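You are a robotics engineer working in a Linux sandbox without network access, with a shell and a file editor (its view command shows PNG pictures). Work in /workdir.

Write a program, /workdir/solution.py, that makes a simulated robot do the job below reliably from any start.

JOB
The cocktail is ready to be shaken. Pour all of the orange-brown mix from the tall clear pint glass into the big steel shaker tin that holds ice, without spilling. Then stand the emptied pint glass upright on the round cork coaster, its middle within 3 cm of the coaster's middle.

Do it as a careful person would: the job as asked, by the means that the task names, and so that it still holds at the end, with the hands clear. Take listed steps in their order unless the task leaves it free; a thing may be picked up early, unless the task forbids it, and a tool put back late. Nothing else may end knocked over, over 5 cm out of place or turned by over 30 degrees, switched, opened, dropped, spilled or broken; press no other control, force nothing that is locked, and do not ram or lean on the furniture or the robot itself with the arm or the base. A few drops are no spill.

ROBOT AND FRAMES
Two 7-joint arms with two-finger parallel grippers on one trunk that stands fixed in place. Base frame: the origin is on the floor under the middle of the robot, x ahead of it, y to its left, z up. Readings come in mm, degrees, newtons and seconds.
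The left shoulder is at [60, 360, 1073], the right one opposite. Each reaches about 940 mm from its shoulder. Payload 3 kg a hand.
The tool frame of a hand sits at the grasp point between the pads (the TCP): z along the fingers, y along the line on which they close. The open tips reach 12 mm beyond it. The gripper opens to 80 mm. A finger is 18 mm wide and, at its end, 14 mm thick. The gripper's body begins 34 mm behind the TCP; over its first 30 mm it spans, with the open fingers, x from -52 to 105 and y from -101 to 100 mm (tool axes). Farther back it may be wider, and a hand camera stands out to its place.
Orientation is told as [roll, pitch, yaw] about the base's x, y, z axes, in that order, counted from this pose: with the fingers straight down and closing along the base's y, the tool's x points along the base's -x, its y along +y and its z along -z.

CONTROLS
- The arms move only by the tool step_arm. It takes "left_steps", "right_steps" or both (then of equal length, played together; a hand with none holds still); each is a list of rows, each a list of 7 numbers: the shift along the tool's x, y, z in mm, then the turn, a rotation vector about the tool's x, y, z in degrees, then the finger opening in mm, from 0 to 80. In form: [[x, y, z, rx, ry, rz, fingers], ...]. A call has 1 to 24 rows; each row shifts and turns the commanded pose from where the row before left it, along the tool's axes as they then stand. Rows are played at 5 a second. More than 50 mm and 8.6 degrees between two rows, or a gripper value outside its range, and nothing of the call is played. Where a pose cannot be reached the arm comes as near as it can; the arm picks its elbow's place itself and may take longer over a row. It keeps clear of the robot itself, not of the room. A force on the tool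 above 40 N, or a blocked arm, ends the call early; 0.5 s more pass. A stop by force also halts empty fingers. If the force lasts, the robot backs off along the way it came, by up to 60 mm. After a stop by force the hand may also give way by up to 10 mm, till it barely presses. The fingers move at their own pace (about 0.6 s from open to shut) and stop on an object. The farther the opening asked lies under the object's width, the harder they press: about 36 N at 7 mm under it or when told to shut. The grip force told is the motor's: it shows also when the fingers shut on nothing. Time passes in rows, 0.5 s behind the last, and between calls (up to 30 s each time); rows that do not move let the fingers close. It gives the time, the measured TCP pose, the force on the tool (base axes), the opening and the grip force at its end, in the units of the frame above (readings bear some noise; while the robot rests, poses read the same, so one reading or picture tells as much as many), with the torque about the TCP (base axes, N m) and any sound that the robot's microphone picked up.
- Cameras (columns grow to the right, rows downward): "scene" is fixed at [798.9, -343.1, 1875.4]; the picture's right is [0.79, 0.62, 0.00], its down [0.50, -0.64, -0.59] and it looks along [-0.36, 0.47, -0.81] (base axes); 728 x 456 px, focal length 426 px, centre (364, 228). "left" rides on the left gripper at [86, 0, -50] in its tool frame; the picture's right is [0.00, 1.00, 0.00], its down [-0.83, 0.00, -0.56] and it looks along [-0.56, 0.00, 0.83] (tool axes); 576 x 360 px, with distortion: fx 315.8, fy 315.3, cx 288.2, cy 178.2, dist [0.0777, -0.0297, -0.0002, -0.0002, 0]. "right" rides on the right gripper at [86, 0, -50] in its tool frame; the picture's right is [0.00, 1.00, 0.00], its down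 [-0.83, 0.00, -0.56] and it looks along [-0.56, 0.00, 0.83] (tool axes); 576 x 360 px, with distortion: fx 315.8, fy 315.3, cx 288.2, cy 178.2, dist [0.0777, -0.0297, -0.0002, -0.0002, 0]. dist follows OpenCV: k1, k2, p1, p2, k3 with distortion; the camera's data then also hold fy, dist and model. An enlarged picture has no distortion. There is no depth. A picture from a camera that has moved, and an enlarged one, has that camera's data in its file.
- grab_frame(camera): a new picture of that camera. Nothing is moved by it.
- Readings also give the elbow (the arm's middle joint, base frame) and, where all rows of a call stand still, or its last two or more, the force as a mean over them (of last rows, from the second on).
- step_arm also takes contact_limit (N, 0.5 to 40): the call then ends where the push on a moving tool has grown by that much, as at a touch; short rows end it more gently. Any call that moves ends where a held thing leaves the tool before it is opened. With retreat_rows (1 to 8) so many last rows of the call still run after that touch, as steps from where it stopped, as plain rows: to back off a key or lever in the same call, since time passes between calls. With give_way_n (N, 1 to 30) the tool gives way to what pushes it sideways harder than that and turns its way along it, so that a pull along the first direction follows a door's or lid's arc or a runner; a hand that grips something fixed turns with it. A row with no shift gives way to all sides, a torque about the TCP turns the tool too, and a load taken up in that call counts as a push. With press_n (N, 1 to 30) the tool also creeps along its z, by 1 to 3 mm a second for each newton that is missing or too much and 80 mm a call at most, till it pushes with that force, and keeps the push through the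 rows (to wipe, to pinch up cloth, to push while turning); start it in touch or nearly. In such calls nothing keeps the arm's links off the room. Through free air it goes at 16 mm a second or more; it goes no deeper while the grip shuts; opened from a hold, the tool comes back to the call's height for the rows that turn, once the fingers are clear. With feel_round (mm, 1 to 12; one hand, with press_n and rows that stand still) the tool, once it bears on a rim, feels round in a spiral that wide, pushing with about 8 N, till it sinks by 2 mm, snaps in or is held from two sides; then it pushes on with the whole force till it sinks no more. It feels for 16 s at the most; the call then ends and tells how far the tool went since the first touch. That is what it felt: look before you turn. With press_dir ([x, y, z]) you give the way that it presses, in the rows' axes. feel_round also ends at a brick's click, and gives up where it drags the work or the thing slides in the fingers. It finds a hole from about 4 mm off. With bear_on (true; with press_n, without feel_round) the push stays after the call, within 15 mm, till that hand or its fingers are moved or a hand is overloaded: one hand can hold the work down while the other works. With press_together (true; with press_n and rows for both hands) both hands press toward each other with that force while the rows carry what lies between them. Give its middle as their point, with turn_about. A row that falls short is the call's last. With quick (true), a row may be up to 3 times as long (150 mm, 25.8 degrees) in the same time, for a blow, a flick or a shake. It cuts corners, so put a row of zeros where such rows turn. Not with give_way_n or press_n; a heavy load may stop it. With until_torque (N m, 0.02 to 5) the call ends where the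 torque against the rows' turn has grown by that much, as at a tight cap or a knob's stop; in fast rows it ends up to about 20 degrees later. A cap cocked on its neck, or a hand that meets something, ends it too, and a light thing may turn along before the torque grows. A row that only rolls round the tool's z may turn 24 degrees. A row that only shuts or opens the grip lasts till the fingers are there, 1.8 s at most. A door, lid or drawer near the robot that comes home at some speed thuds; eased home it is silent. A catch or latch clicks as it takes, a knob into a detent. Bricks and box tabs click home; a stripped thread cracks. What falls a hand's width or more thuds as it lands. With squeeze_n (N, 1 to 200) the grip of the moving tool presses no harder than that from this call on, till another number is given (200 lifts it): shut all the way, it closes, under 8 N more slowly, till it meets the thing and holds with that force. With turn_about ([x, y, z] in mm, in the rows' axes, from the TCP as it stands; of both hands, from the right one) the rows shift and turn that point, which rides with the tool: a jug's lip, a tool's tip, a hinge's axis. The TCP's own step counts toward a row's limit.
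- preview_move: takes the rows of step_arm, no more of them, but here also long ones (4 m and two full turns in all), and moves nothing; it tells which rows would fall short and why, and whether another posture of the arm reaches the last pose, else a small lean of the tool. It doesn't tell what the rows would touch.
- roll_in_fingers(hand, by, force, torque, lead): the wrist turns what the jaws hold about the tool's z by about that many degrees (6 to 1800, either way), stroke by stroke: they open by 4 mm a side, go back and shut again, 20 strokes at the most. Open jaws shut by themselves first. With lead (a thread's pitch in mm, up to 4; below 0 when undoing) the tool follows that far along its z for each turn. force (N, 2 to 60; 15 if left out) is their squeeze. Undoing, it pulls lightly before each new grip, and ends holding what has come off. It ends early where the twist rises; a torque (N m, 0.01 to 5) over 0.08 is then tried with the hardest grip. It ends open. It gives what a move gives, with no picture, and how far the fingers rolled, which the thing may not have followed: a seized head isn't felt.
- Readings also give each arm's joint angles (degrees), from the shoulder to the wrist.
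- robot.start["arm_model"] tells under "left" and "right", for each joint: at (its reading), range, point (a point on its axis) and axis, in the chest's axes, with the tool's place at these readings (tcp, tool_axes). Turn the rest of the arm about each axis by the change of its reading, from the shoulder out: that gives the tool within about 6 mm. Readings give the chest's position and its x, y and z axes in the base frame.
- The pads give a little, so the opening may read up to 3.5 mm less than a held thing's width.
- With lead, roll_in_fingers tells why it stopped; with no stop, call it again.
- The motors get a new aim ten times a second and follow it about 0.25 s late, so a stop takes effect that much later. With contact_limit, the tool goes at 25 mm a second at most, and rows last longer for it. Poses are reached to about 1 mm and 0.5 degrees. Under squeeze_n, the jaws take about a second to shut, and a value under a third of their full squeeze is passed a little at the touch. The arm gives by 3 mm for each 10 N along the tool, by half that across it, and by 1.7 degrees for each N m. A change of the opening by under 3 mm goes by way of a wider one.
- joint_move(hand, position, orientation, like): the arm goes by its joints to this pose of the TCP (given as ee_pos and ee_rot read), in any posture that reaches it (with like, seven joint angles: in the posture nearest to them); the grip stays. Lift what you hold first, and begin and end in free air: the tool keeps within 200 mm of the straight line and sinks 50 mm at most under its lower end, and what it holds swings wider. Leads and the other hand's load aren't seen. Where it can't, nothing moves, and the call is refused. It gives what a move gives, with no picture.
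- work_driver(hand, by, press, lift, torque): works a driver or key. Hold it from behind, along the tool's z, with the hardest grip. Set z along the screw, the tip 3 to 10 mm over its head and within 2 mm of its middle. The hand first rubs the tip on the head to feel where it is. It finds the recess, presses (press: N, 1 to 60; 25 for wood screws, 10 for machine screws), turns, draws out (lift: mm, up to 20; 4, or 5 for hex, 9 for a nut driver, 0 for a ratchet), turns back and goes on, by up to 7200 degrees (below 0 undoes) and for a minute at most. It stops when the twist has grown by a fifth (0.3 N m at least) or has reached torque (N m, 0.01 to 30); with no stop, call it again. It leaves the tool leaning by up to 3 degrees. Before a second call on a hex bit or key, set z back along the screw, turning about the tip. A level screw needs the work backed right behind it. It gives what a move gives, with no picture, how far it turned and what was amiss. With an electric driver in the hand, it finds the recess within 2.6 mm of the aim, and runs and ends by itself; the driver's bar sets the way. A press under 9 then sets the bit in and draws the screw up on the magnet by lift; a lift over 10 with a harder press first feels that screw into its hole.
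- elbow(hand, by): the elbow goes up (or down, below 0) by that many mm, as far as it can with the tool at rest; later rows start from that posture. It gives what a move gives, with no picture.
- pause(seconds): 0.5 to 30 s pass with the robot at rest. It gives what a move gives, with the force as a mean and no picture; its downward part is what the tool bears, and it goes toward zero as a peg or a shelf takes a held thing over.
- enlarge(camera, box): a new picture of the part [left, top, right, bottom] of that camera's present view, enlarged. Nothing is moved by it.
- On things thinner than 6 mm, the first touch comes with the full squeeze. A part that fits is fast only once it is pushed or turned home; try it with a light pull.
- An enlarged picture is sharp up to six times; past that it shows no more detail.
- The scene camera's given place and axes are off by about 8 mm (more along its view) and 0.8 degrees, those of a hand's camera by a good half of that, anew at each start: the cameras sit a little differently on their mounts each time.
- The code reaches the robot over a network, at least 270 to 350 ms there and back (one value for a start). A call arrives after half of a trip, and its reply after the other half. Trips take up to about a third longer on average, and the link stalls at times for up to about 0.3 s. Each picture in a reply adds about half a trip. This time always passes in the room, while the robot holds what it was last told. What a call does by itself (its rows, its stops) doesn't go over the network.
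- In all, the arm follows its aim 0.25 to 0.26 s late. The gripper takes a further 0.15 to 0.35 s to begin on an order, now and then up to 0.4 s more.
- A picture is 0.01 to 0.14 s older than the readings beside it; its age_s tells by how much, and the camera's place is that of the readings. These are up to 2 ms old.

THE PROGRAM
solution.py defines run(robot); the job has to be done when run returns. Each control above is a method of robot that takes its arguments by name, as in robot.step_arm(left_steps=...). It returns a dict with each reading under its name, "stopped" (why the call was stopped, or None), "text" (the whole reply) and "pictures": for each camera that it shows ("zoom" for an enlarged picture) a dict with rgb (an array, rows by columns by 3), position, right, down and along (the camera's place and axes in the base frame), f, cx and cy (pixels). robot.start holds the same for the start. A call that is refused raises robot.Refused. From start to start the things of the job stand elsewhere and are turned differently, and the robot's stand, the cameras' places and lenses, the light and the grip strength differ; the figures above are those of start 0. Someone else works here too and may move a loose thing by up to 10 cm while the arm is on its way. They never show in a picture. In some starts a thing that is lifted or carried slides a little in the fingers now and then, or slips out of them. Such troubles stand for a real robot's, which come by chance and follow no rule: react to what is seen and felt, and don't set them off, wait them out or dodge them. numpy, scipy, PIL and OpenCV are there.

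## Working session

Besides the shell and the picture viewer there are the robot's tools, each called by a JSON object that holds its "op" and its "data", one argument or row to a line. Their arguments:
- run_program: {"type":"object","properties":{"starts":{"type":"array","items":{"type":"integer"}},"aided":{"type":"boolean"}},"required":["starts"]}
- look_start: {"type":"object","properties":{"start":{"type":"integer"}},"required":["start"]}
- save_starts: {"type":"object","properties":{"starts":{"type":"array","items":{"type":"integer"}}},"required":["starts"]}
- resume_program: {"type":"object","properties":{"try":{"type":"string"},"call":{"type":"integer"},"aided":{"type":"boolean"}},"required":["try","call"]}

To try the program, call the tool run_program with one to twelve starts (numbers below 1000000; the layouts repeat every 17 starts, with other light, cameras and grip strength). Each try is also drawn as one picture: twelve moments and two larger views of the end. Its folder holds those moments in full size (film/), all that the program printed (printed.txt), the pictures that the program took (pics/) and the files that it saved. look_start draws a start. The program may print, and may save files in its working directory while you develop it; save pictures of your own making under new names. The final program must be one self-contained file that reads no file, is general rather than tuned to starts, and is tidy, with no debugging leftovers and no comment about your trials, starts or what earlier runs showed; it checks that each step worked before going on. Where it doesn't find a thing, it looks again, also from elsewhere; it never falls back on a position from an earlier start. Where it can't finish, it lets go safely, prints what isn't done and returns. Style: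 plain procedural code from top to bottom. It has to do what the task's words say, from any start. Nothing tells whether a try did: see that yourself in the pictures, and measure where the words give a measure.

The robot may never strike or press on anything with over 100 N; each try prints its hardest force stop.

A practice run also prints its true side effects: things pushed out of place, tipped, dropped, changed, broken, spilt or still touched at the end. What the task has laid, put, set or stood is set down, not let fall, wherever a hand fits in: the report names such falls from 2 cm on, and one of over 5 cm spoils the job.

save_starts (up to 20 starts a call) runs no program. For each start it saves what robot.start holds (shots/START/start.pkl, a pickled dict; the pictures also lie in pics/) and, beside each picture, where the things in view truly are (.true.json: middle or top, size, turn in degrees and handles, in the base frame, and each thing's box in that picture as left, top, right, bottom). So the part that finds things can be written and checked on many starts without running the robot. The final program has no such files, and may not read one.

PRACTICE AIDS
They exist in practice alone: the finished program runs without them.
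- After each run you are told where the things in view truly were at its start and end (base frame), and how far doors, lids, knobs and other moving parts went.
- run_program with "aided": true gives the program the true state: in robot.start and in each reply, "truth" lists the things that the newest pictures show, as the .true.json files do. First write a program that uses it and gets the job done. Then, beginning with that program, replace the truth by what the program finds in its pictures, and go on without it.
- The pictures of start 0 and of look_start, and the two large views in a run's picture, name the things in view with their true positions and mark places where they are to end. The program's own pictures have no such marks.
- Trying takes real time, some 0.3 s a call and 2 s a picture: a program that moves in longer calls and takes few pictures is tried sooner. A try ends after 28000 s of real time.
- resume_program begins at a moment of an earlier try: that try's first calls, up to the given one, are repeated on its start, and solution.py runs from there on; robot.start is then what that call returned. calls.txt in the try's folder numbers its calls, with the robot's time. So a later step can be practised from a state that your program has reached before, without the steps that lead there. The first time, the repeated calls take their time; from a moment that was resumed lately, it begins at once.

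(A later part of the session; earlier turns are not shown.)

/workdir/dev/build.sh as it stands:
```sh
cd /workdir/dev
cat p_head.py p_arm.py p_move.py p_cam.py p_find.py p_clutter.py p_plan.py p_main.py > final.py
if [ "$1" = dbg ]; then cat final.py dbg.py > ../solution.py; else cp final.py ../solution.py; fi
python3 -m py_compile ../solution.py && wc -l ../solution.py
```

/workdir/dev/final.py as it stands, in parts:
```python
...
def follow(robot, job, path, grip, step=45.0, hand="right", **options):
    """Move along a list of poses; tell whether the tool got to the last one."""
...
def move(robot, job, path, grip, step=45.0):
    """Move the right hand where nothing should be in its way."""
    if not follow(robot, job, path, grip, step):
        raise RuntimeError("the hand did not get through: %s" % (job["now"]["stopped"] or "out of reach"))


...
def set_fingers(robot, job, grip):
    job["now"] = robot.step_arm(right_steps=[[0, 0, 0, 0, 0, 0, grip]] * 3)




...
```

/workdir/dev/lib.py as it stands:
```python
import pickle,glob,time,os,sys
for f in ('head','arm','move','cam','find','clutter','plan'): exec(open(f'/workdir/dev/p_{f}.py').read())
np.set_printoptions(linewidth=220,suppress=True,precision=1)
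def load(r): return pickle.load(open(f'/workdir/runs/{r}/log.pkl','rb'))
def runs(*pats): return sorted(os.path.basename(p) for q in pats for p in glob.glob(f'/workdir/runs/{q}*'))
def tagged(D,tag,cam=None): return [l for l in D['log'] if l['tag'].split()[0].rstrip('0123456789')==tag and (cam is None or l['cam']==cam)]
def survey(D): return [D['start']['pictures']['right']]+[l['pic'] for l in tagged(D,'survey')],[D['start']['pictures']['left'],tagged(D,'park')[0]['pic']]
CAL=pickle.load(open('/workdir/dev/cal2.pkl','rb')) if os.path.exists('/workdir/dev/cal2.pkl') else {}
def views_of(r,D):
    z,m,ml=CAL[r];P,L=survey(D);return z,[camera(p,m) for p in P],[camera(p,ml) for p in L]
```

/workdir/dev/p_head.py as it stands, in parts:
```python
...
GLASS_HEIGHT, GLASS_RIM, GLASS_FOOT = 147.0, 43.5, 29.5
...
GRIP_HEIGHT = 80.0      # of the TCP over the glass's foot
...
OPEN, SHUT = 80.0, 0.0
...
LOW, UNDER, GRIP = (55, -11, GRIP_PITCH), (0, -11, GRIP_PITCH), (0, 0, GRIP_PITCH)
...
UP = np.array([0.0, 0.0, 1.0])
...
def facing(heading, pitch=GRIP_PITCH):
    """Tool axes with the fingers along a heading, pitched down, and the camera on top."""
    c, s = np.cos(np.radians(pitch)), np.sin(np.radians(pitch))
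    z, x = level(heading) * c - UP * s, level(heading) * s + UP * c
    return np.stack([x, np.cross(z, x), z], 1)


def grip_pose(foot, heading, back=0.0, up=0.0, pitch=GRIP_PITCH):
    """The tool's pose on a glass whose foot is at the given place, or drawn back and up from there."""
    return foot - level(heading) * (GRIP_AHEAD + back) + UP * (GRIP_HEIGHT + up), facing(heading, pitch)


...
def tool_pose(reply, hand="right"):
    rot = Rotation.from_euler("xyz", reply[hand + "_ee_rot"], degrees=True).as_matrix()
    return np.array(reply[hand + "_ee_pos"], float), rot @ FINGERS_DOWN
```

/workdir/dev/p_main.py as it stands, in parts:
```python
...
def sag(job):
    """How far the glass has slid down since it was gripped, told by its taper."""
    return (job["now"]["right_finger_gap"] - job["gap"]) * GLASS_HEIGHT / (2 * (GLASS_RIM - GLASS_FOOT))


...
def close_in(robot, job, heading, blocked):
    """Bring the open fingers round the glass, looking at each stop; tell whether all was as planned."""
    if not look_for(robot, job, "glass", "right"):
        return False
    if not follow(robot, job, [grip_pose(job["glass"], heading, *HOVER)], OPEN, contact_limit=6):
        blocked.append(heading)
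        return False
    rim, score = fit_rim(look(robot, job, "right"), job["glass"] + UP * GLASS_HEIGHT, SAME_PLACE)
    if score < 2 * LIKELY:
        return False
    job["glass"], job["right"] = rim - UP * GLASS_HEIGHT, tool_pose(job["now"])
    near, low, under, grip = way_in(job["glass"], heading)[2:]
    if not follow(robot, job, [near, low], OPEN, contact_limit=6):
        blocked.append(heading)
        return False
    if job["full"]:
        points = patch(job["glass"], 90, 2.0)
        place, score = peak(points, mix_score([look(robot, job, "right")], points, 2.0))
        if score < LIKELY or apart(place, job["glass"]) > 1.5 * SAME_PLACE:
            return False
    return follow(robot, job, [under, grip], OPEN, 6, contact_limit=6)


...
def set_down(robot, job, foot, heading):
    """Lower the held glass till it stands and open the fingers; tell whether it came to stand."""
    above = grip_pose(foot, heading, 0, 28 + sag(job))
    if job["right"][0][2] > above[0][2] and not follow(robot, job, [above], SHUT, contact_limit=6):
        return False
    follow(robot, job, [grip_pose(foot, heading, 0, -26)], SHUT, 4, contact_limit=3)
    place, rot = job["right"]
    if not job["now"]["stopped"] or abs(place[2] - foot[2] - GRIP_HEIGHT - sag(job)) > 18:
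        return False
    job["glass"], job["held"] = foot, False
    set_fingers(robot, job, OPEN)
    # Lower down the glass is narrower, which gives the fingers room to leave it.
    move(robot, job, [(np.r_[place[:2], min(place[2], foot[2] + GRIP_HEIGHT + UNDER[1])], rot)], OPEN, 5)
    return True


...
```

```bash
cd /workdir; cut -c1-190 runs/015_start8/log.txt
```

```text
  5.5 follow (3, [510.49, 451.83, 1452.76]) -> True gap 79.9 err [0.1, 0.0, 0.0] None
 13.0 follow (26, [358.14, -248.78, 1340.46]) -> True gap 79.9 err [0.46, 0.48, -0.16] None
 15.8 follow (1, [589.36, -229.36, 1340.46]) -> True gap 79.9 err [0.04, -2.24, 2.24] None
 18.7 follow (1, [577.32, 67.53, 1340.46]) -> True gap 79.9 err [1.18, 0.47, -0.66] None
 21.5 follow (1, [399.42, 205.74, 1336.42]) -> True gap 79.9 err [2.08, 1.16, 0.28] None
 24.2 follow (1, [338.14, 8.78, 1340.46]) -> True gap 79.9 err [-0.74, 3.42, -0.06] None
 26.5 follow (1, [363.77, -100.0, 1330.59]) -> True gap 79.9 err [-0.67, 2.4, 1.31] None
 26.5 find glass -> [[522.0, -36.0, 910.45], 0.73]
 26.5 find tin -> [[674.0, 214.0, 910.45], 1.09]
 26.5 find coaster -> [[598.0, -192.0, 910.45], 0.79]
 26.5 survey  -> None gap 79.9 err [-0.67, 2.4, 1.31] None
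headings [(290, 24), (295, 21), (300, 13), (115, 26), (285, 11)]
 48.2 reachable  -> True gap 79.9 err [-0.77, 2.4, 1.21] None
 52.7 follow (5, [459.7, 7.52, 1205.45]) -> True gap 79.9 err [0.1, 1.88, -1.75] None
 53.8 approach bearing 35 -> 325.06 gap 79.9 err [0.3, 1.68, -2.25] None
 53.8 look right ->  gap 79.9 err [0.3, 1.68, -2.25] None
 53.8 find glass -> [[526.0, -34.0, 910.45], 0.84]
 53.8 look_for  -> True gap 79.9 err [0.3, 1.68, -2.25] None
 60.4 follow (1, [465.79, 5.66, 1080.45]) -> True gap 79.9 err [-1.49, -0.16, -3.05] None
 60.4 look right ->  gap 79.9 err [-1.49, -0.16, -3.05] None
 60.4 fit_rim [524.0, -35.0, 1057.45] -> [[521.2, -32.9, 1057.45], 1.08]
 65.9 follow (2, [471.19, 2.03, 979.45]) -> True gap 79.9 err [1.61, -0.63, 4.15] None
 65.9 look right ->  gap 79.9 err [1.61, -0.63, 4.15] None
 70.2 follow (2, [516.28, -29.46, 990.45]) -> True gap 79.9 err [2.22, -1.34, 2.95] None
 70.2 close_in  -> True gap 79.9 err [2.22, -1.34, 2.95] None
 73.7 follow (1, [516.28, -29.46, 1010.45]) -> True gap 75.9 err [3.32, -0.04, 2.25] None
 76.4 follow (1, [516.28, -29.46, 1195.45]) -> True gap 79.4 err [1.32, 0.06, 5.35] None
 76.4 lift  -> False gap 79.4 err [1.32, 0.06, 5.35] None
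 83.8 follow (1, [516.28, -29.46, 1036.82]) -> True gap 79.4 err [4.42, -0.34, 0.48] None
 86.4 follow (1, [516.28, -29.46, 964.45]) -> False gap 79.4 err [0.0, 0.0, 0.0] stopped in row 9 (right hand): the force on the tool changed by as much as was asked; the commanded pose now 
 90.3 follow (1, [519.0, -28.9, 979.45]) -> True gap 79.9 err [-0.1, -0.4, -0.35] None
 90.3 set_down  -> True gap 79.9 err [-0.1, -0.4, -0.35] None
 94.9 follow (1, [473.73, 2.33, 979.45]) -> True gap 79.9 err [-1.63, -0.53, 0.55] None
 97.8 follow (1, [473.73, 2.33, 1195.45]) -> True gap 79.9 err [-0.53, 0.57, -2.35] None
headings [(295, 23), (290, 22), (300, 16), (115, 27), (110, 18)]
 99.0 reachable  -> True gap 79.9 err [-0.53, 0.57, -2.35] None
103.1 follow (4, [455.14, 4.68, 1205.45]) -> True gap 79.9 err [0.36, 0.22, -1.15] None
104.4 approach bearing 35 -> 330.37 gap 79.9 err [0.36, 0.32, -1.25] None
104.4 look right ->  gap 79.9 err [0.36, 0.32, -1.25] None
104.4 find glass -> [[525.2, -32.9, 910.45], 0.82]
104.4 look_for  -> True gap 79.9 err [0.36, 0.32, -1.25] None
111.0 follow (1, [461.49, 2.2, 1080.45]) -> True gap 79.9 err [-1.39, 3.3, -1.75] None
111.0 look right ->  gap 79.9 err [-1.39, 3.3, -1.75] None
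111.0 fit_rim [523.2, -32.9, 1057.45] -> [[523.2, -30.8, 1057.45], 1.11]
116.6 follow (2, [470.18, -0.64, 979.45]) -> True gap 79.9 err [-0.58, -1.66, 0.05] None
116.6 look right ->  gap 79.9 err [-0.58, -1.66, 0.05] None
120.8 follow (2, [517.98, -27.83, 990.45]) -> True gap 79.9 err [0.32, -2.77, 0.25] None
120.8 close_in  -> True gap 79.9 err [0.32, -2.77, 0.25] None
124.0 follow (1, [517.98, -27.83, 1010.45]) -> True gap 75.8 err [-0.28, -3.07, 0.55] None
126.6 follow (1, [517.98, -27.83, 1195.45]) -> True gap 75.8 err [4.42, -2.37, 2.15] None
126.6 lift  -> True gap 75.8 err [4.42, -2.37, 2.15] None
126.6 reachable  -> True gap 75.8 err [4.42, -2.37, 2.15] None
129.2 follow (6, [691.78, 71.25, 1195.45]) -> True gap 75.4 err [0.02, -4.25, 4.05] None
129.2 carry_to_tin  -> 371.09 gap 75.4 err [0.02, -4.25, 4.05] None
129.2 look left ->  gap 75.4 err [0.02, -4.25, 4.05] None
129.2 find tin -> [[674.0, 216.0, 910.45], 0.92]
129.2 look_for  -> True gap 75.4 err [0.02, -4.25, 4.05] None
134.7 follow (16, [684.26, 110.62, 1128.57]) -> True gap 75.4 err [1.44, -1.92, 1.23] None
134.7 look_closely  ->  gap 75.4 err [1.44, -1.92, 1.23] None
134.7 fit_rim [680.08, 168.29, 1164.85] -> [[680.77, 168.42, 1164.85], 1.22]
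134.7 look_into_glass  -> True gap 75.4 err [1.44, -1.92, 1.23] None
136.4 follow (1, [683.58, 110.49, 1128.57]) -> True gap 75.4 err [1.62, -2.59, 1.23] None
136.4 look left ->  gap 75.4 err [1.62, -2.59, 1.23] None
136.4 find tin -> [[674.0, 215.0, 910.45], 0.83]
136.4 look_for  -> True gap 75.4 err [1.62, -2.59, 1.23] None
140.2 follow (11, [670.83, 175.55, 1196.07]) -> True gap 74.4 err [2.27, -1.55, 0.23] None
146.6 follow (13, [684.45, 106.02, 1125.94]) -> True gap 72.6 err [1.35, -2.82, -0.14] None
146.6 look_closely  ->  gap 72.6 err [1.35, -2.82, -0.14] None
146.6 fit_rim [677.8, 175.74, 1167.42] -> [[679.59, 173.97, 1171.06], 1.16]
146.6 look_into_glass  -> False gap 72.6 err [1.35, -2.82, -0.14] None
150.6 follow (11, [690.41, 71.99, 1074.65]) -> True gap 72.6 err [2.39, -2.89, 0.25] None
152.6 follow (1, [690.41, 71.99, 1195.45]) -> True gap 72.6 err [1.89, -3.79, 4.45] None
headings [(250, 11), (255, 9), (245, 4), (260, 3), (240, -1)]
153.8 reachable  -> True gap 72.6 err [1.89, -3.59, 4.05] None
160.1 follow (13, [601.49, -116.08, 1201.45]) -> True gap 72.6 err [2.51, -3.72, 2.35] None
161.2 approach bearing 17 -> 267.36 gap 72.6 err [2.61, -3.82, 2.35] None
168.7 follow (1, [600.81, -131.06, 1041.45]) -> True gap 72.2 err [1.89, -1.74, 1.25] None
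168.7 look right ->  gap 72.2 err [1.89, -1.74, 1.25] None
168.7 find coaster -> [[596.0, -196.0, 910.45], 0.46]
168.7 look_for  -> True gap 72.2 err [1.89, -1.74, 1.25] None
173.0 follow (1, [597.28, -188.01, 1005.55]) -> True gap 71.9 err [2.62, -2.19, 0.35] None
175.7 follow (1, [597.28, -188.01, 970.45]) -> False gap 71.9 err [0.0, 0.0, 0.0] stopped in row 9 (right hand): the force on the tool changed by as much as was asked; the commanded pose now
178.5 follow (1, [599.1, -191.4, 976.9]) -> True gap 80.0 err [0.0, 0.1, 0.0] None
178.5 set_down  -> True gap 80.0 err [0.0, 0.1, 0.0] None
183.2 follow (1, [601.88, -136.47, 976.9]) -> True gap 80.0 err [-1.28, -0.43, -0.2] None
186.0 follow (1, [601.88, -136.47, 1195.45]) -> True gap 80.0 err [0.02, 0.07, -0.25] None
187.8 follow (1, [600.49, -118.08, 1211.45]) -> True gap 80.0 err [-0.09, 0.78, -0.05] None
187.8 look right ->  gap 80.0 err [-0.09, 0.78, -0.05] None
187.8 find glass -> [[597.0, -196.0, 916.45], 0.76]
187.8 look_for  -> True gap 80.0 err [-0.09, 0.78, -0.05] None
187.8 look right ->  gap 80.0 err [-0.09, 0.78, -0.05] None
187.8 find coaster -> [[601.0, -192.0, 910.45], 0.71]
187.8 look_for  -> True gap 80.0 err [-0.09, 0.78, -0.05] None
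```

View /workdir/runs/015_start8/film.png

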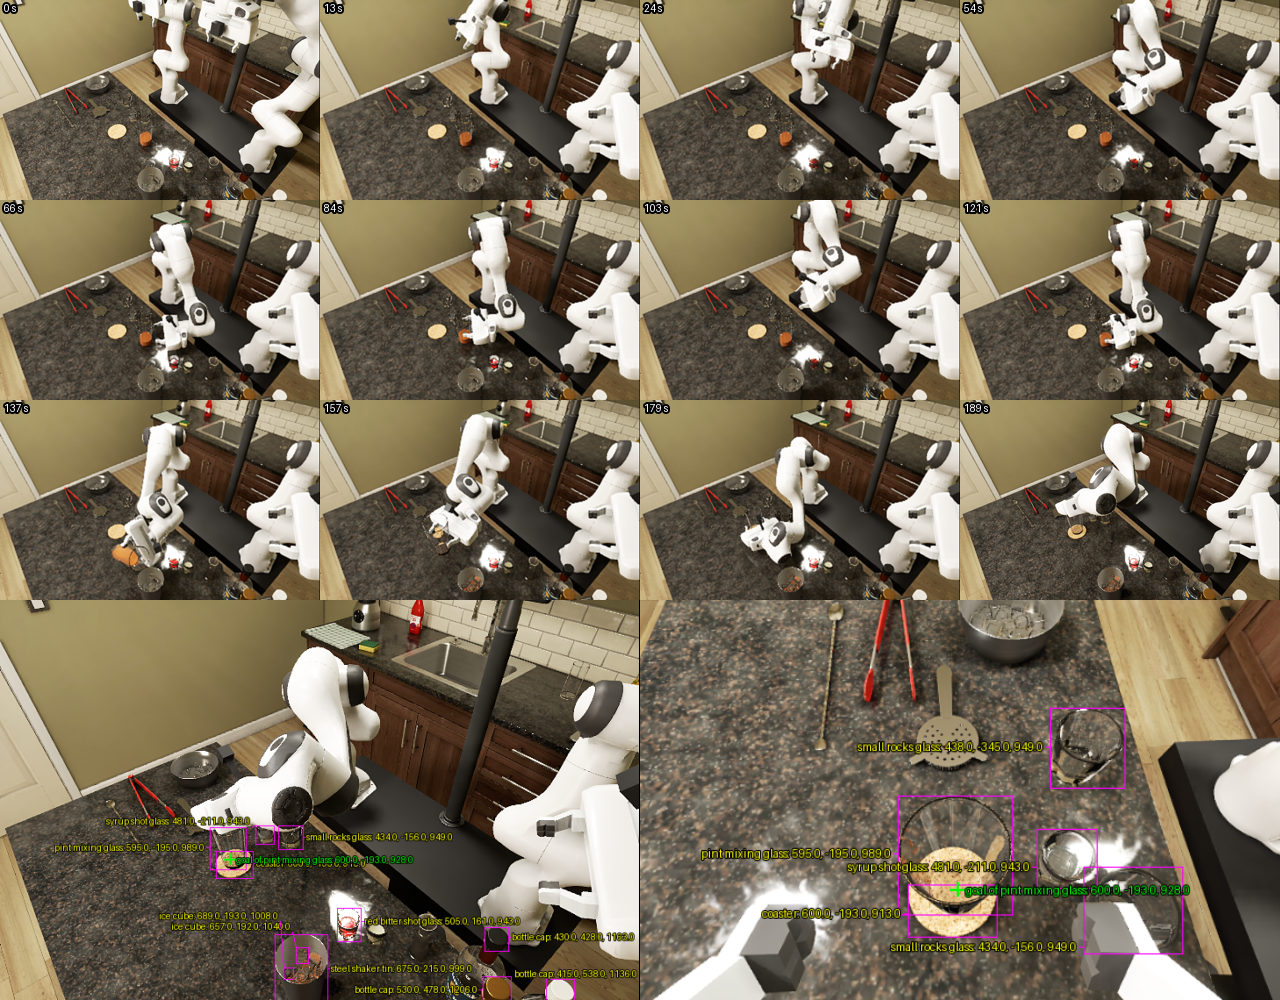

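```bash
cd /workdir; grep -m1 "stopped in row" runs/015_start8/log.txt | cut -c150-500; python3 - <<'E'
exec(open('dev/lib.py').read())
for r in runs('013'):
    D=load(r);o=[]
    for t in('high','hover','low','near','in'):
        for l in tagged(D,t)[:1]:
            p,R=tool_pose(l['now']);o+=[t,(p-l['aim'][0])@(l['aim'][1]@facing(0).T)]
    print(r,*o)
E
```

```text
uch as was asked; the commanded pose now lies on the row's line, as far along as the tool got
013_start11 high [-1.5  1.4 -0.1] hover [-0.8 -1.9  0.6] low [ 0.1  1.1 -1.3] near [-0.7  0.1 -1. ] in [-0.3  0.2 -0.2]
013_start12 high [-1.2 -1.6 -0.3] hover [ 0.6 -0.  -2. ] low [ 0.8  1.  -1.4] near [ 0.2  0.8 -0.2] in [-0.3  0.1 -0.7]
013_start16 high [ 0.4 -0.4 -0.3] hover [ 0.3  0.2 -0.5] low [ 0.5 -0.7  1. ] near [ 0.2 -0.6 -0.2] in [ 0.9 -0.2  0.9]
013_start27 high [-0.5  0.1 -1.8] hover [ 0.4  0.5 -2. ] low [-0.8 -0.2 -1. ] near [-0.7 -0.1 -1. ] in [-0.4 -0.2 -0.5]
013_start3 high [-0.5  0.4 -2.3] hover [ 1.1  1.2 -0.2] low [ 0.3  0.4 -2.3] near [-0.3  0.7 -1.1] in [-0.3  0.5 -1.2]
013_start4 high [-1.3  0.2 -0.4]
013_start41 high [-0.2 -0.5 -0.3] hover [ 0.4  0.3 -0.3] low [ 0.  -0.7 -0.5] near [ 0.4 -0.6  0.3] in [ 0.8 -0.3 -0.1]
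013_start52 high [ 1.5 -3.2 -1.3] hover [ 2.6 -2.2 -0.1] low [ 2.4 -1.5 -0.4] near [ 0.3 -0.7 -2.1] in [-0.9 -0.   0.4]
013_start8 high [-0.5 -0.8 -1.2] hover [ 1.8 -0.3  0.6] low [ 1.  -0.4 -0.3] near [ 1.  -0.3 -0.2] in [-0.3 -1.2 -1.5]
```

```bash
cd /workdir; python3 - <<'E'
s=open('dev/p_main.py').read()
s=s.replace('''    job["glass"], job["right"] = rim - UP * GLASS_HEIGHT, tool_pose(job["now"])
''','''    job["glass"] = rim - UP * GLASS_HEIGHT
''')
s=s.replace('''    follow(robot, job, [grip_pose(foot, heading, 0, -26)], SHUT, 4, contact_limit=3)
    place, rot = job["right"]
    if not job["now"]["stopped"] or abs(place[2] - foot[2] - GRIP_HEIGHT - sag(job)) > 18:
        return False
    job["glass"], job["held"] = foot, False
    set_fingers(robot, job, OPEN)
    # Lower down the glass is narrower, which gives the fingers room to leave it.
    move(robot, job, [(np.r_[place[:2], min(place[2], foot[2] + GRIP_HEIGHT + UNDER[1])], rot)], OPEN, 5)
''','''    follow(robot, job, [grip_pose(foot, heading, 0, -26)], SHUT, 4, contact_limit=3)
    touch = job["right"][0][2] - foot[2] - GRIP_HEIGHT
    if not job["now"]["stopped"] or abs(touch - sag(job)) > 18:
        return False
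    job["right"], job["glass"], job["held"] = grip_pose(foot, heading, 0, touch), foot, False
    set_fingers(robot, job, OPEN)
    # Lower down the glass is narrower, which gives the fingers room to leave it.
    move(robot, job, [grip_pose(foot, heading, 0, min(touch, UNDER[1]))], OPEN, 5)
''')
open('dev/p_main.py','w').write(s)
E
sh dev/build.sh dbg; rm -rf __pycache__
cat > dev/brief.py <<'E'
import sys,glob,re
for d in sorted(p for q in sys.argv[1:] for p in glob.glob(f'/workdir/runs/{q}*')):
    L=open(d+'/log.txt').read().splitlines();o=[];gaps=[]
    for l in L:
        w=l.split()
        if w[0]=='headings': o.append('H'+''.join(l.split('[')[1].split(')')[0].split())+')');continue
        m=re.search(r'gap ([\d.]+)',l)
        if m and w[1]=='follow' and float(m[1])<79.75 and (not gaps or abs(gaps[-1]-float(m[1]))>.35): gaps.append(float(m[1]));o.append('<%s>'%m[1])
        if w[1] in('find','fit_rim'): o.append((w[2][0] if w[1]=='find' else 'r')+re.search(r'\], (-?[\d.]+)\]',l)[1])
        elif w[1] in('reachable','look_for','close_in','lift','set_down') and '-> False' in l: o.append('NO_'+w[1])
        elif w[1]=='follow' and '-> False' in l and 'as much as was asked' not in l: o.append('FAIL@'+w[0]+l[-80:])
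        elif w[1]=='follow' and '-> False' in l: o.append('touch')
        elif w[1]=='close_in': o.append('e'+re.search(r'err (\[.*?\])',l)[1].replace(' ',''))
        elif w[1]=='look_into_glass': o.append('mix' if '-> True' in l else 'empty')
    print(d.split('/')[-1][4:],*o)
E
```

```text
922 ../solution.py
```

{"op": "run_program", "data": {
  "starts": [100,101,102,103,104,105,106,107,108]
}}

```text
start 100: the program ran to its end; ended at 139 s after 57 calls; force stops 0; side effects: none; picture: runs/016_start100/film.png
truly, at the start (base frame, mm): pint mixing glass middle [524.0, -33.0, 983.0], turned -88.0 degrees; steel shaker tin middle [725.0, 215.0, 999.0], turned 90.0 degrees; coaster middle [716.0, -143.0, 913.0], turned 33.0 degrees; bottle cap middle [480.0, 428.0, 1163.0], turned 68.0 degrees; bottle cap middle [580.0, 478.0, 1206.0], turned 60.0 degrees; ice cube middle [707.0, 192.0, 1040.0], turned -134.0 degrees; ice cube middle [717.0, 219.0, 1049.0], turned 173.0 degrees; ice cube middle [697.0, 215.0, 1034.0], turned -155.0 degrees; steel jigger middle [462.0, 297.0, 971.0], turned 90.0 degrees; ice cube middle [709.0, 240.0, 1034.0], turned 122.0 degrees; bottle cap middle [465.0, 538.0, 1136.0], turned 75.0 degrees; lime shot glass middle [516.0, 214.0, 943.0], turned 60.0 degrees
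truly, at the end (base frame, mm): pint mixing glass middle [720.0, -147.0, 989.0], turned -110.0 degrees; steel shaker tin middle [725.0, 215.0, 999.0], turned 90.0 degrees; coaster middle [716.0, -143.0, 913.0], turned 33.0 degrees; bottle cap middle [580.0, 478.0, 1206.0], turned 60.0 degrees; bottle cap middle [480.0, 428.0, 1163.0], turned 68.0 degrees; ice cube middle [707.0, 192.0, 1040.0], turned -132.0 degrees; bottle cap middle [465.0, 538.0, 1136.0], turned 75.0 degrees; syrup shot glass middle [531.0, -211.0, 943.0], turned 62.0 degrees; small rocks glass middle [484.0, -156.0, 949.0], turned 102.0 degrees; ice cube middle [717.0, 220.0, 1049.0], turned 171.0 degrees; ice cube middle [739.0, 193.0, 1008.0], turned -49.0 degrees; ice cube middle [731.0, 219.0, 1028.0], turned 43.0 degrees; ice cube middle [751.0, 219.0, 1019.0], turned 53.0 degrees; bottle cap middle [590.0, 600.0, 1116.0], turned 70.0 degrees; red bitter shot glass middle [555.0, 161.0, 943.0], turned 82.0 degrees; small rocks glass middle [488.0, -345.0, 949.0], turned 120.0 degrees
The mix is in the tin and the glass stands on the coaster.

start 101: the program ran to its end; ended at 477 s after 256 calls; force stops 0; side effects: none; picture: runs/016_start101/film.png
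truly, at the start (base frame, mm): pint mixing glass middle [528.0, 37.0, 983.0], turned -131.0 degrees; steel shaker tin middle [625.0, 215.0, 999.0], turned 90.0 degrees; coaster middle [609.0, -254.0, 913.0], turned -72.0 degrees; bottle cap middle [380.0, 428.0, 1163.0], turned 68.0 degrees; bottle cap middle [480.0, 478.0, 1206.0], turned 60.0 degrees; ice cube middle [617.0, 219.0, 1049.0], turned 173.0 degrees; ice cube middle [607.0, 192.0, 1040.0], turned -134.0 degrees; ice cube middle [597.0, 215.0, 1034.0], turned -155.0 degrees; ice cube middle [609.0, 240.0, 1034.0], turned 122.0 degrees; ice cube middle [631.0, 219.0, 1029.0], turned 40.0 degrees; ice cube middle [651.0, 218.0, 1019.0], turned 52.0 degrees; ice cube middle [638.0, 239.0, 1009.0], turned 69.0 degrees; steel jigger middle [362.0, 297.0, 971.0], turned 90.0 degrees; ice cube middle [639.0, 193.0, 1008.0], turned -48.0 degrees; tall dark rum bottle middle [380.0, 428.0, 1040.0], turned 68.0 degrees; red bitter bottle middle [480.0, 478.0, 1061.0], turned 60.0 degrees
truly, at the end (base frame, mm): pint mixing glass middle [604.0, -248.0, 989.0], turned 133.0 degrees; steel shaker tin middle [625.0, 215.0, 999.0], turned 90.0 degrees; coaster middle [609.0, -254.0, 913.0], turned -72.0 degrees; syrup shot glass middle [431.0, -211.0, 943.0], turned 62.0 degrees; small rocks glass middle [384.0, -156.0, 949.0], turned 102.0 degrees; coil cocktail strainer middle [551.0, -437.0, 917.0], turned -89.0 degrees; small rocks glass middle [388.0, -345.0, 949.0], turned 120.0 degrees; ice cube middle [607.0, 192.0, 1040.0], turned -133.0 degrees; ice cube middle [639.0, 193.0, 1008.0], turned -49.0 degrees; ice cube middle [617.0, 220.0, 1049.0], turned 171.0 degrees; ice cube middle [597.0, 215.0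, 1034.0], turned -155.0 degrees; ice cube middle [631.0, 219.0, 1029.0], turned 42.0 degrees; ice cube middle [651.0, 219.0, 1019.0], turned 53.0 degrees
The mix is in the tin and the glass stands on the coaster.

start 102: the program ran to its end; ended at 143 s after 57 calls; force stops 0; side effects: none; picture: runs/016_start102/film.png
truly, at the start (base frame, mm): pint mixing glass middle [449.0, -24.0, 983.0], turned 57.0 degrees; steel shaker tin middle [675.0, 215.0, 999.0], turned 90.0 degrees; coaster middle [637.0, -85.0, 913.0], turned 76.0 degrees; bottle cap middle [430.0, 428.0, 1163.0], turned 68.0 degrees; bottle cap middle [530.0, 478.0, 1206.0], turned 60.0 degrees
truly, at the end (base frame, mm): pint mixing glass middle [641.0, -84.0, 989.0], turned 27.0 degrees; steel shaker tin middle [675.0, 215.0, 999.0], turned 90.0 degrees; coaster middle [637.0, -85.0, 913.0], turned 76.0 degrees; bottle cap middle [530.0, 478.0, 1206.0], turned 60.0 degrees; ice cube middle [657.0, 192.0, 1040.0], turned -132.0 degrees; bottle cap middle [430.0, 428.0, 1163.0], turned 68.0 degrees; ice cube middle [647.0, 215.0, 1034.0], turned -155.0 degrees; ice cube middle [666.0, 222.0, 1048.0], turned 171.0 degrees; ice cube middle [689.0, 193.0, 1008.0], turned -49.0 degrees; ice cube middle [681.0, 219.0, 1029.0], turned 43.0 degrees; small rocks glass middle [434.0, -156.0, 949.0], turned 102.0 degrees; bottle cap middle [415.0, 538.0, 1136.0], turned 75.0 degrees; ice cube middle [701.0, 219.0, 1019.0], turned 53.0 degrees; syrup shot glass middle [481.0, -211.0, 943.0], turned 62.0 degrees; red bitter shot glass middle [505.0, 161.0, 943.0], turned 82.0 degrees; bottle cap middle [540.0, 600.0, 1116.0], turned 70.0 degrees
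The mix is in the tin and the glass stands on the coaster.

start 103: the program ran to its end; ended at 141 s after 59 calls; force stops 0; side effects: none; picture: runs/016_start103/film.png
truly, at the start (base frame, mm): pint mixing glass middle [470.0, -26.0, 983.0], turned -67.0 degrees; steel shaker tin middle [675.0, 215.0, 999.0], turned 90.0 degrees; coaster middle [588.0, -147.0, 913.0], turned -2.0 degrees; bottle cap middle [430.0, 428.0, 1163.0], turned 68.0 degrees; bottle cap middle [530.0, 478.0, 1206.0], turned 60.0 degrees; bottle cap middle [415.0, 538.0, 1136.0], turned 75.0 degrees; small rocks glass middle [434.0, -156.0, 949.0], turned 102.0 degrees
truly, at the end (base frame, mm): pint mixing glass middle [586.0, -146.0, 989.0], turned 95.0 degrees; steel shaker tin middle [675.0, 215.0, 999.0], turned 90.0 degrees; coaster middle [588.0, -147.0, 913.0], turned -2.0 degrees; bottle cap middle [530.0, 478.0, 1206.0], turned 60.0 degrees; bottle cap middle [430.0, 428.0, 1163.0], turned 68.0 degrees; syrup shot glass middle [481.0, -211.0, 943.0], turned 62.0 degrees; bottle cap middle [415.0, 538.0, 1136.0], turned 75.0 degrees; small rocks glass middle [434.0, -156.0, 949.0], turned 102.0 degrees; coil cocktail strainer middle [601.0, -437.0, 917.0], turned -89.0 degrees; bottle cap middle [540.0, 600.0, 1116.0], turned 70.0 degrees; small rocks glass middle [438.0, -345.0, 949.0], turned 120.0 degrees; bottle cap middle [640.0, 515.0, 1061.0], turned 65.0 degrees; ice cube middle [657.0, 192.0, 1040.0], turned -133.0 degrees; red bitter bottle middle [530.0, 478.0, 1061.0], turned 60.0 degrees; ice cube middle [689.0, 193.0, 1008.0], turned -48.0 degrees
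The mix is in the tin and the glass stands on the coaster.

start 104: the program ran to its end; ended at 167 s after 65 calls; force stops 0; side effects: none; picture: runs/016_start104/film.png
truly, at the start (base frame, mm): pint mixing glass middle [441.0, -7.0, 983.0], turned -56.0 degrees; steel shaker tin middle [625.0, 215.0, 999.0], turned 90.0 degrees; coaster middle [562.0, -214.0, 913.0], turned -143.0 degrees; bottle cap middle [380.0, 428.0, 1163.0], turned 68.0 degrees; ice cube middle [617.0, 219.0, 1049.0], turned 173.0 degrees; ice cube middle [607.0, 192.0, 1040.0], turned -134.0 degrees; ice cube middle [597.0, 215.0, 1034.0], turned -155.0 degrees; ice cube middle [609.0, 240.0, 1034.0], turned 122.0 degrees; ice cube middle [631.0, 219.0, 1029.0], turned 40.0 degrees; ice cube middle [651.0, 218.0, 1019.0], turned 52.0 degrees; ice cube middle [638.0, 239.0, 1009.0], turned 69.0 degrees; ice cube middle [639.0, 193.0, 1008.0], turned -48.0 degrees
truly, at the end (base frame, mm): pint mixing glass middle [440.0, -10.0, 983.0], turned -55.0 degrees; steel shaker tin middle [625.0, 215.0, 999.0], turned 90.0 degrees; coaster middle [562.0, -214.0, 913.0], turned -143.0 degrees; small rocks glass middle [384.0, -156.0, 949.0], turned 102.0 degrees; red bitter shot glass middle [455.0, 161.0, 943.0], turned 82.0 degrees; ice cube middle [607.0, 192.0, 1040.0], turned -133.0 degrees; lime shot glass middle [416.0, 214.0, 943.0], turned 60.0 degrees; syrup shot glass middle [431.0, -211.0, 943.0], turned 62.0 degrees; ice cube middle [617.0, 220.0, 1049.0], turned 172.0 degrees; steel jigger middle [362.0, 297.0, 971.0], turned 90.0 degrees; ice cube middle [639.0, 193.0, 1008.0], turned -49.0 degrees; red bitter bottle middle [480.0, 478.0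, 1061.0], turned 60.0 degrees; small rocks glass middle [388.0, -345.0, 949.0], turned 120.0 degrees
Not done: standing the glass on the coaster (the coaster is not to be seen).

start 105: the program ran to its end; ended at 191 s after 69 calls; force stops 0; side effects: none; picture: runs/016_start105/film.png
truly, at the start (base frame, mm): pint mixing glass middle [660.0, 104.0, 983.0], turned -63.0 degrees; steel shaker tin middle [675.0, 265.0, 999.0], turned 90.0 degrees; coaster middle [607.0, -216.0, 913.0], turned -109.0 degrees; bottle cap middle [430.0, 478.0, 1163.0], turned 68.0 degrees
truly, at the end (base frame, mm): pint mixing glass middle [659.0, 106.0, 983.0], turned -63.0 degrees; steel shaker tin middle [675.0, 265.0, 999.0], turned 90.0 degrees; coaster middle [607.0, -216.0, 913.0], turned -109.0 degrees; ice cube middle [657.0, 242.0, 1040.0], turned -132.0 degrees; bottle cap middle [530.0, 528.0, 1206.0], turned 60.0 degrees; ice cube middle [689.0, 243.0, 1008.0], turned -49.0 degrees; bottle cap middle [430.0, 478.0, 1163.0], turned 68.0 degrees; red bitter shot glass middle [505.0, 211.0, 943.0], turned 82.0 degrees; bottle cap middle [415.0, 588.0, 1136.0], turned 75.0 degrees; small rocks glass middle [434.0, -106.0, 949.0], turned 102.0 degrees; syrup shot glass middle [481.0, -161.0, 943.0], turned 62.0 degrees; bottle cap middle [540.0, 650.0, 1116.0], turned 70.0 degrees; lime shot glass middle [466.0, 264.0, 943.0], turned 60.0 degrees; bottle cap middle [640.0, 565.0, 1061.0], turned 65.0 degrees; large rocks glass middle [705.0, 395.0, 961.0], turned 98.0 degrees; red bitter bottle middle [530.0, 528.0, 1061.0], turned 60.0 degrees
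Not done: standing the glass on the coaster (the coaster is not to be seen).

start 106: the program ran to its end; ended at 324 s after 170 calls; force stops 0; side effects: none; picture: runs/016_start106/film.png
truly, at the start (base frame, mm): pint mixing glass middle [399.0, 75.0, 983.0], turned -43.0 degrees; steel shaker tin middle [625.0, 265.0, 999.0], turned 90.0 degrees; coaster middle [639.0, -24.0, 913.0], turned 137.0 degrees; bottle cap middle [480.0, 528.0, 1206.0], turned 60.0 degrees; bottle cap middle [380.0, 478.0, 1163.0], turned 68.0 degrees; bottle cap middle [365.0, 588.0, 1136.0], turned 75.0 degrees; ice cube middle [617.0, 269.0, 1049.0], turned 173.0 degrees; ice cube middle [597.0, 265.0, 1034.0], turned -155.0 degrees; ice cube middle [609.0, 290.0, 1034.0], turned 122.0 degrees; ice cube middle [607.0, 242.0, 1040.0], turned -134.0 degrees; ice cube middle [631.0, 269.0, 1029.0], turned 40.0 degrees; red bitter bottle middle [480.0, 528.0, 1061.0], turned 60.0 degrees; tall dark rum bottle middle [380.0, 478.0, 1040.0], turned 68.0 degrees; ice cube middle [651.0, 268.0, 1019.0], turned 52.0 degrees; ice cube middle [638.0, 289.0, 1009.0], turned 69.0 degrees; bottle cap middle [490.0, 650.0, 1116.0], turned 70.0 degrees
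truly, at the end (base frame, mm): pint mixing glass middle [642.0, -26.0, 989.0], turned -97.0 degrees; steel shaker tin middle [625.0, 265.0, 999.0], turned 90.0 degrees; coaster middle [640.0, -23.0, 913.0], turned 137.0 degrees; bottle cap middle [480.0, 528.0, 1206.0], turned 60.0 degrees; bottle cap middle [380.0, 478.0, 1163.0], turned 68.0 degrees; small rocks glass middle [384.0, -106.0, 949.0], turned 102.0 degrees; bottle cap middle [365.0, 588.0, 1136.0], turned 75.0 degrees; ice cube middle [607.0, 242.0, 1040.0], turned -133.0 degrees; bottle cap middle [490.0, 650.0, 1116.0], turned 70.0 degrees; coil cocktail strainer middle [551.0, -387.0, 917.0], turned -89.0 degrees; ice cube middle [639.0, 243.0, 1008.0], turned -48.0 degrees; ice cube middle [617.0, 270.0, 1049.0], turned 171.0 degrees; ice cube middle [597.0, 265.0, 1034.0], turned -155.0 degrees; bottle cap middle [590.0, 565.0, 1061.0], turned 65.0 degrees; ice cube middle [631.0, 269.0, 1029.0], turned 42.0 degrees; small rocks glass middle [388.0, -295.0, 949.0], turned 120.0 degrees
The mix is in the tin and the glass stands on the coaster.

start 107: the program ran to its end; ended at 188 s after 69 calls; force stops 0; side effects: none; picture: runs/016_start107/film.png
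truly, at the start (base frame, mm): pint mixing glass middle [701.0, 15.0, 983.0], turned -95.0 degrees; steel shaker tin middle [725.0, 215.0, 999.0], turned 90.0 degrees; coaster middle [733.0, -125.0, 913.0], turned 156.0 degrees; bottle cap middle [480.0, 428.0, 1163.0], turned 68.0 degrees; bottle cap middle [580.0, 478.0, 1206.0], turned 60.0 degrees; bottle cap middle [465.0, 538.0, 1136.0], turned 75.0 degrees; tall dark rum bottle middle [480.0, 428.0, 1040.0], turned 68.0 degrees; red bitter bottle middle [580.0, 478.0, 1061.0], turned 60.0 degrees; ice cube middle [717.0, 219.0, 1049.0], turned 173.0 degrees; bottle cap middle [590.0, 600.0, 1116.0], turned 70.0 degrees; ice cube middle [697.0, 215.0, 1034.0], turned -155.0 degrees; ice cube middle [709.0, 240.0, 1034.0], turned 122.0 degrees; steel jigger middle [462.0, 297.0, 971.0], turned 90.0 degrees; ice cube middle [707.0, 192.0, 1040.0], turned -134.0 degrees; bottle cap middle [690.0, 515.0, 1061.0], turned 65.0 degrees; ice cube middle [731.0, 219.0, 1029.0], turned 40.0 degrees
truly, at the end (base frame, mm): pint mixing glass middle [702.0, 14.0, 983.0], turned -96.0 degrees; steel shaker tin middle [725.0, 215.0, 999.0], turned 90.0 degrees; coaster middle [733.0, -125.0, 913.0], turned 156.0 degrees; ice cube middle [707.0, 192.0, 1040.0], turned -133.0 degrees; bottle cap middle [480.0, 428.0, 1163.0], turned 68.0 degrees; ice cube middle [739.0, 193.0, 1008.0], turned -48.0 degrees; bottle cap middle [465.0, 538.0, 1136.0], turned 75.0 degrees; syrup shot glass middle [531.0, -211.0, 943.0], turned 62.0 degrees; small rocks glass middle [484.0, -156.0, 949.0], turned 102.0 degrees; red bitter shot glass middle [555.0, 161.0, 943.0], turned 82.0 degrees; bottle cap middle [590.0, 600.0, 1116.0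], turned 70.0 degrees; lime shot glass middle [516.0, 214.0, 943.0], turned 60.0 degrees; glass cabinet drawer middle [638.0, 32.0, 780.0], slid to 0.0 (shut 0.0, open 475.0); red bitter bottle middle [580.0, 478.0, 1061.0], turned 60.0 degrees; bottle cap middle [690.0, 515.0, 1061.0], turned 65.0 degrees; tall dark rum bottle middle [480.0, 428.0, 1040.0], turned 68.0 degrees
truly, parts that move: glass cabinet drawer slides from 0 (shut) to 475 (open) mm: 0 at the start, 0 to 0 on the way, 0 at the end
Not done: standing the glass on the coaster (the coaster is not to be seen).

start 108: the program ran to its end; ended at 60 s after 27 calls; force stops 0; side effects: none; picture: runs/016_start108/film.png
truly, at the start (base frame, mm): pint mixing glass middle [447.0, 50.0, 983.0], turned -174.0 degrees; steel shaker tin middle [675.0, 215.0, 999.0], turned 90.0 degrees; coaster middle [612.0, -123.0, 913.0], turned -18.0 degrees; bottle cap middle [530.0, 478.0, 1206.0], turned 60.0 degrees; bottle cap middle [430.0, 428.0, 1163.0], turned 68.0 degrees; ice cube middle [667.0, 219.0, 1049.0], turned 173.0 degrees; ice cube middle [659.0, 240.0, 1034.0], turned 122.0 degrees; bottle cap middle [415.0, 538.0, 1136.0], turned 75.0 degrees; ice cube middle [657.0, 192.0, 1040.0], turned -134.0 degrees; ice cube middle [681.0, 219.0, 1029.0], turned 40.0 degrees; ice cube middle [701.0, 218.0, 1019.0], turned 52.0 degrees; red bitter bottle middle [530.0, 478.0, 1061.0], turned 60.0 degrees; ice cube middle [688.0, 239.0, 1009.0], turned 69.0 degrees; tall dark rum bottle middle [430.0, 428.0, 1040.0], turned 68.0 degrees; bottle cap middle [640.0, 515.0, 1061.0], turned 65.0 degrees; ice cube middle [689.0, 193.0, 1008.0], turned -48.0 degrees
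truly, at the end (base frame, mm): pint mixing glass middle [447.0, 50.0, 983.0], turned -174.0 degrees; steel shaker tin middle [675.0, 215.0, 999.0], turned 90.0 degrees; coaster middle [612.0, -123.0, 913.0], turned -18.0 degrees; bottle cap middle [530.0, 478.0, 1206.0], turned 60.0 degrees; bottle cap middle [430.0, 428.0, 1163.0], turned 68.0 degrees; bottle cap middle [415.0, 538.0, 1136.0], turned 75.0 degrees; bottle cap middle [540.0, 600.0, 1116.0], turned 70.0 degrees; small rocks glass middle [434.0, -156.0, 949.0], turned 102.0 degrees; bottle cap middle [640.0, 515.0, 1061.0], turned 65.0 degrees; red bitter bottle middle [530.0, 478.0, 1061.0], turned 60.0 degrees; syrup shot glass middle [481.0, -211.0, 943.0], turned 62.0 degrees; ice cube middle [657.0, 192.0, 1040.0], turned -134.0 degrees
Not done: pouring the mix, standing the glass on the coaster (the glass, the tin and the coaster were not all found).
```

```bash
cd /workdir; python3 dev/brief.py 016
```

```text
start100 g0.76 t0.96 c0.87 H(295,32) g0.97 r1.03 e[0.19,-0.71,-0.53] <75.4> <74.5> t0.65 r1.18 mix t0.67 r1.0 empty H(290,17) c0.44 touch g0.71 c0.76
start101 g0.7 t1.03 c0.84 H(85,25) g0.82 r0.98 e[-0.7,0.82,-1.21] <78.7> NO_lift touch H(85,27) g0.84 r0.98 e[-1.8,1.14,-1.41] <75.3> NO_lift touch H(85,27) g0.87 r0.97 e[-2.1,0.16,0.29] <79.7> NO_lift touch H(85,29) g0.95 r0.98 e[-2.73,1.51,0.29] <75.4> <74.8> <74.1> t0.94 r1.44 mix t0.94 r1.3 empty H(240,32) <73.4> c0.4 touch g0.68 c0.77
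start102 g0.88 t0.91 c0.84 H(305,31) g0.99 r0.79 e[0.51,-0.99,1.08] <75.8> t0.67 <74.6> r1.32 mix t0.67 <73.5> <72.2> r1.2 empty <71.2> H(295,28) c0.4 touch g0.75 c0.75
start103 g0.86 t0.93 c0.85 H(300,31) g0.96 r1.15 e[0.7,-0.25,0.83] <75.8> t0.67 r1.46 mix t0.67 r1.38 empty <74.8> H(120,32) <74.3> c0.3 c0.95 touch g0.88 c0.72
start104 g0.79 t1.03 c0.86 H(300,24) g0.97 r1.1 e[0.23,0.01,0.29] <75.2> t0.97 r1.37 mix t0.92 r1.31 empty H(230,38) c0.24 c0.18 c0.12 c0.2 H(300,25) touch
start105 g0.63 t1.02 c0.84 H(55,32) g0.94 r1.11 e[0.84,0.89,-0.08] <75.3> t0.73 r1.39 mix t0.68 r1.28 empty H(240,9) c0.2 c0.05 c0.0 c0.19 H(55,31) touch
start106 g0.8 t0.96 c0.89 H(95,3) g0.97 r1.2 e[-1.48,0.7,0.96] <76.1> NO_lift touch H(95,3) g0.95 r1.16 e[-0.08,0.3,-0.04] NO_lift touch H(95,3) g0.96 r1.18 e[0.83,1.11,-0.24] <76.7> <78.5> t0.86 r1.4 mix t0.75 r1.32 empty H(55,20) c0.49 touch g0.76 c0.73
start107 g0.72 t0.98 c0.8 H(70,31) g0.93 r1.17 e[-0.37,0.2,-0.04] <75.8> t0.74 r1.31 mix t0.8 r1.24 empty H(295,13) c0.2 c0.11 c0.28 c0.08 H(70,30) touch
start108 g0.82 t0.89 c0.38 g0.81 t0.94 c0.41
```

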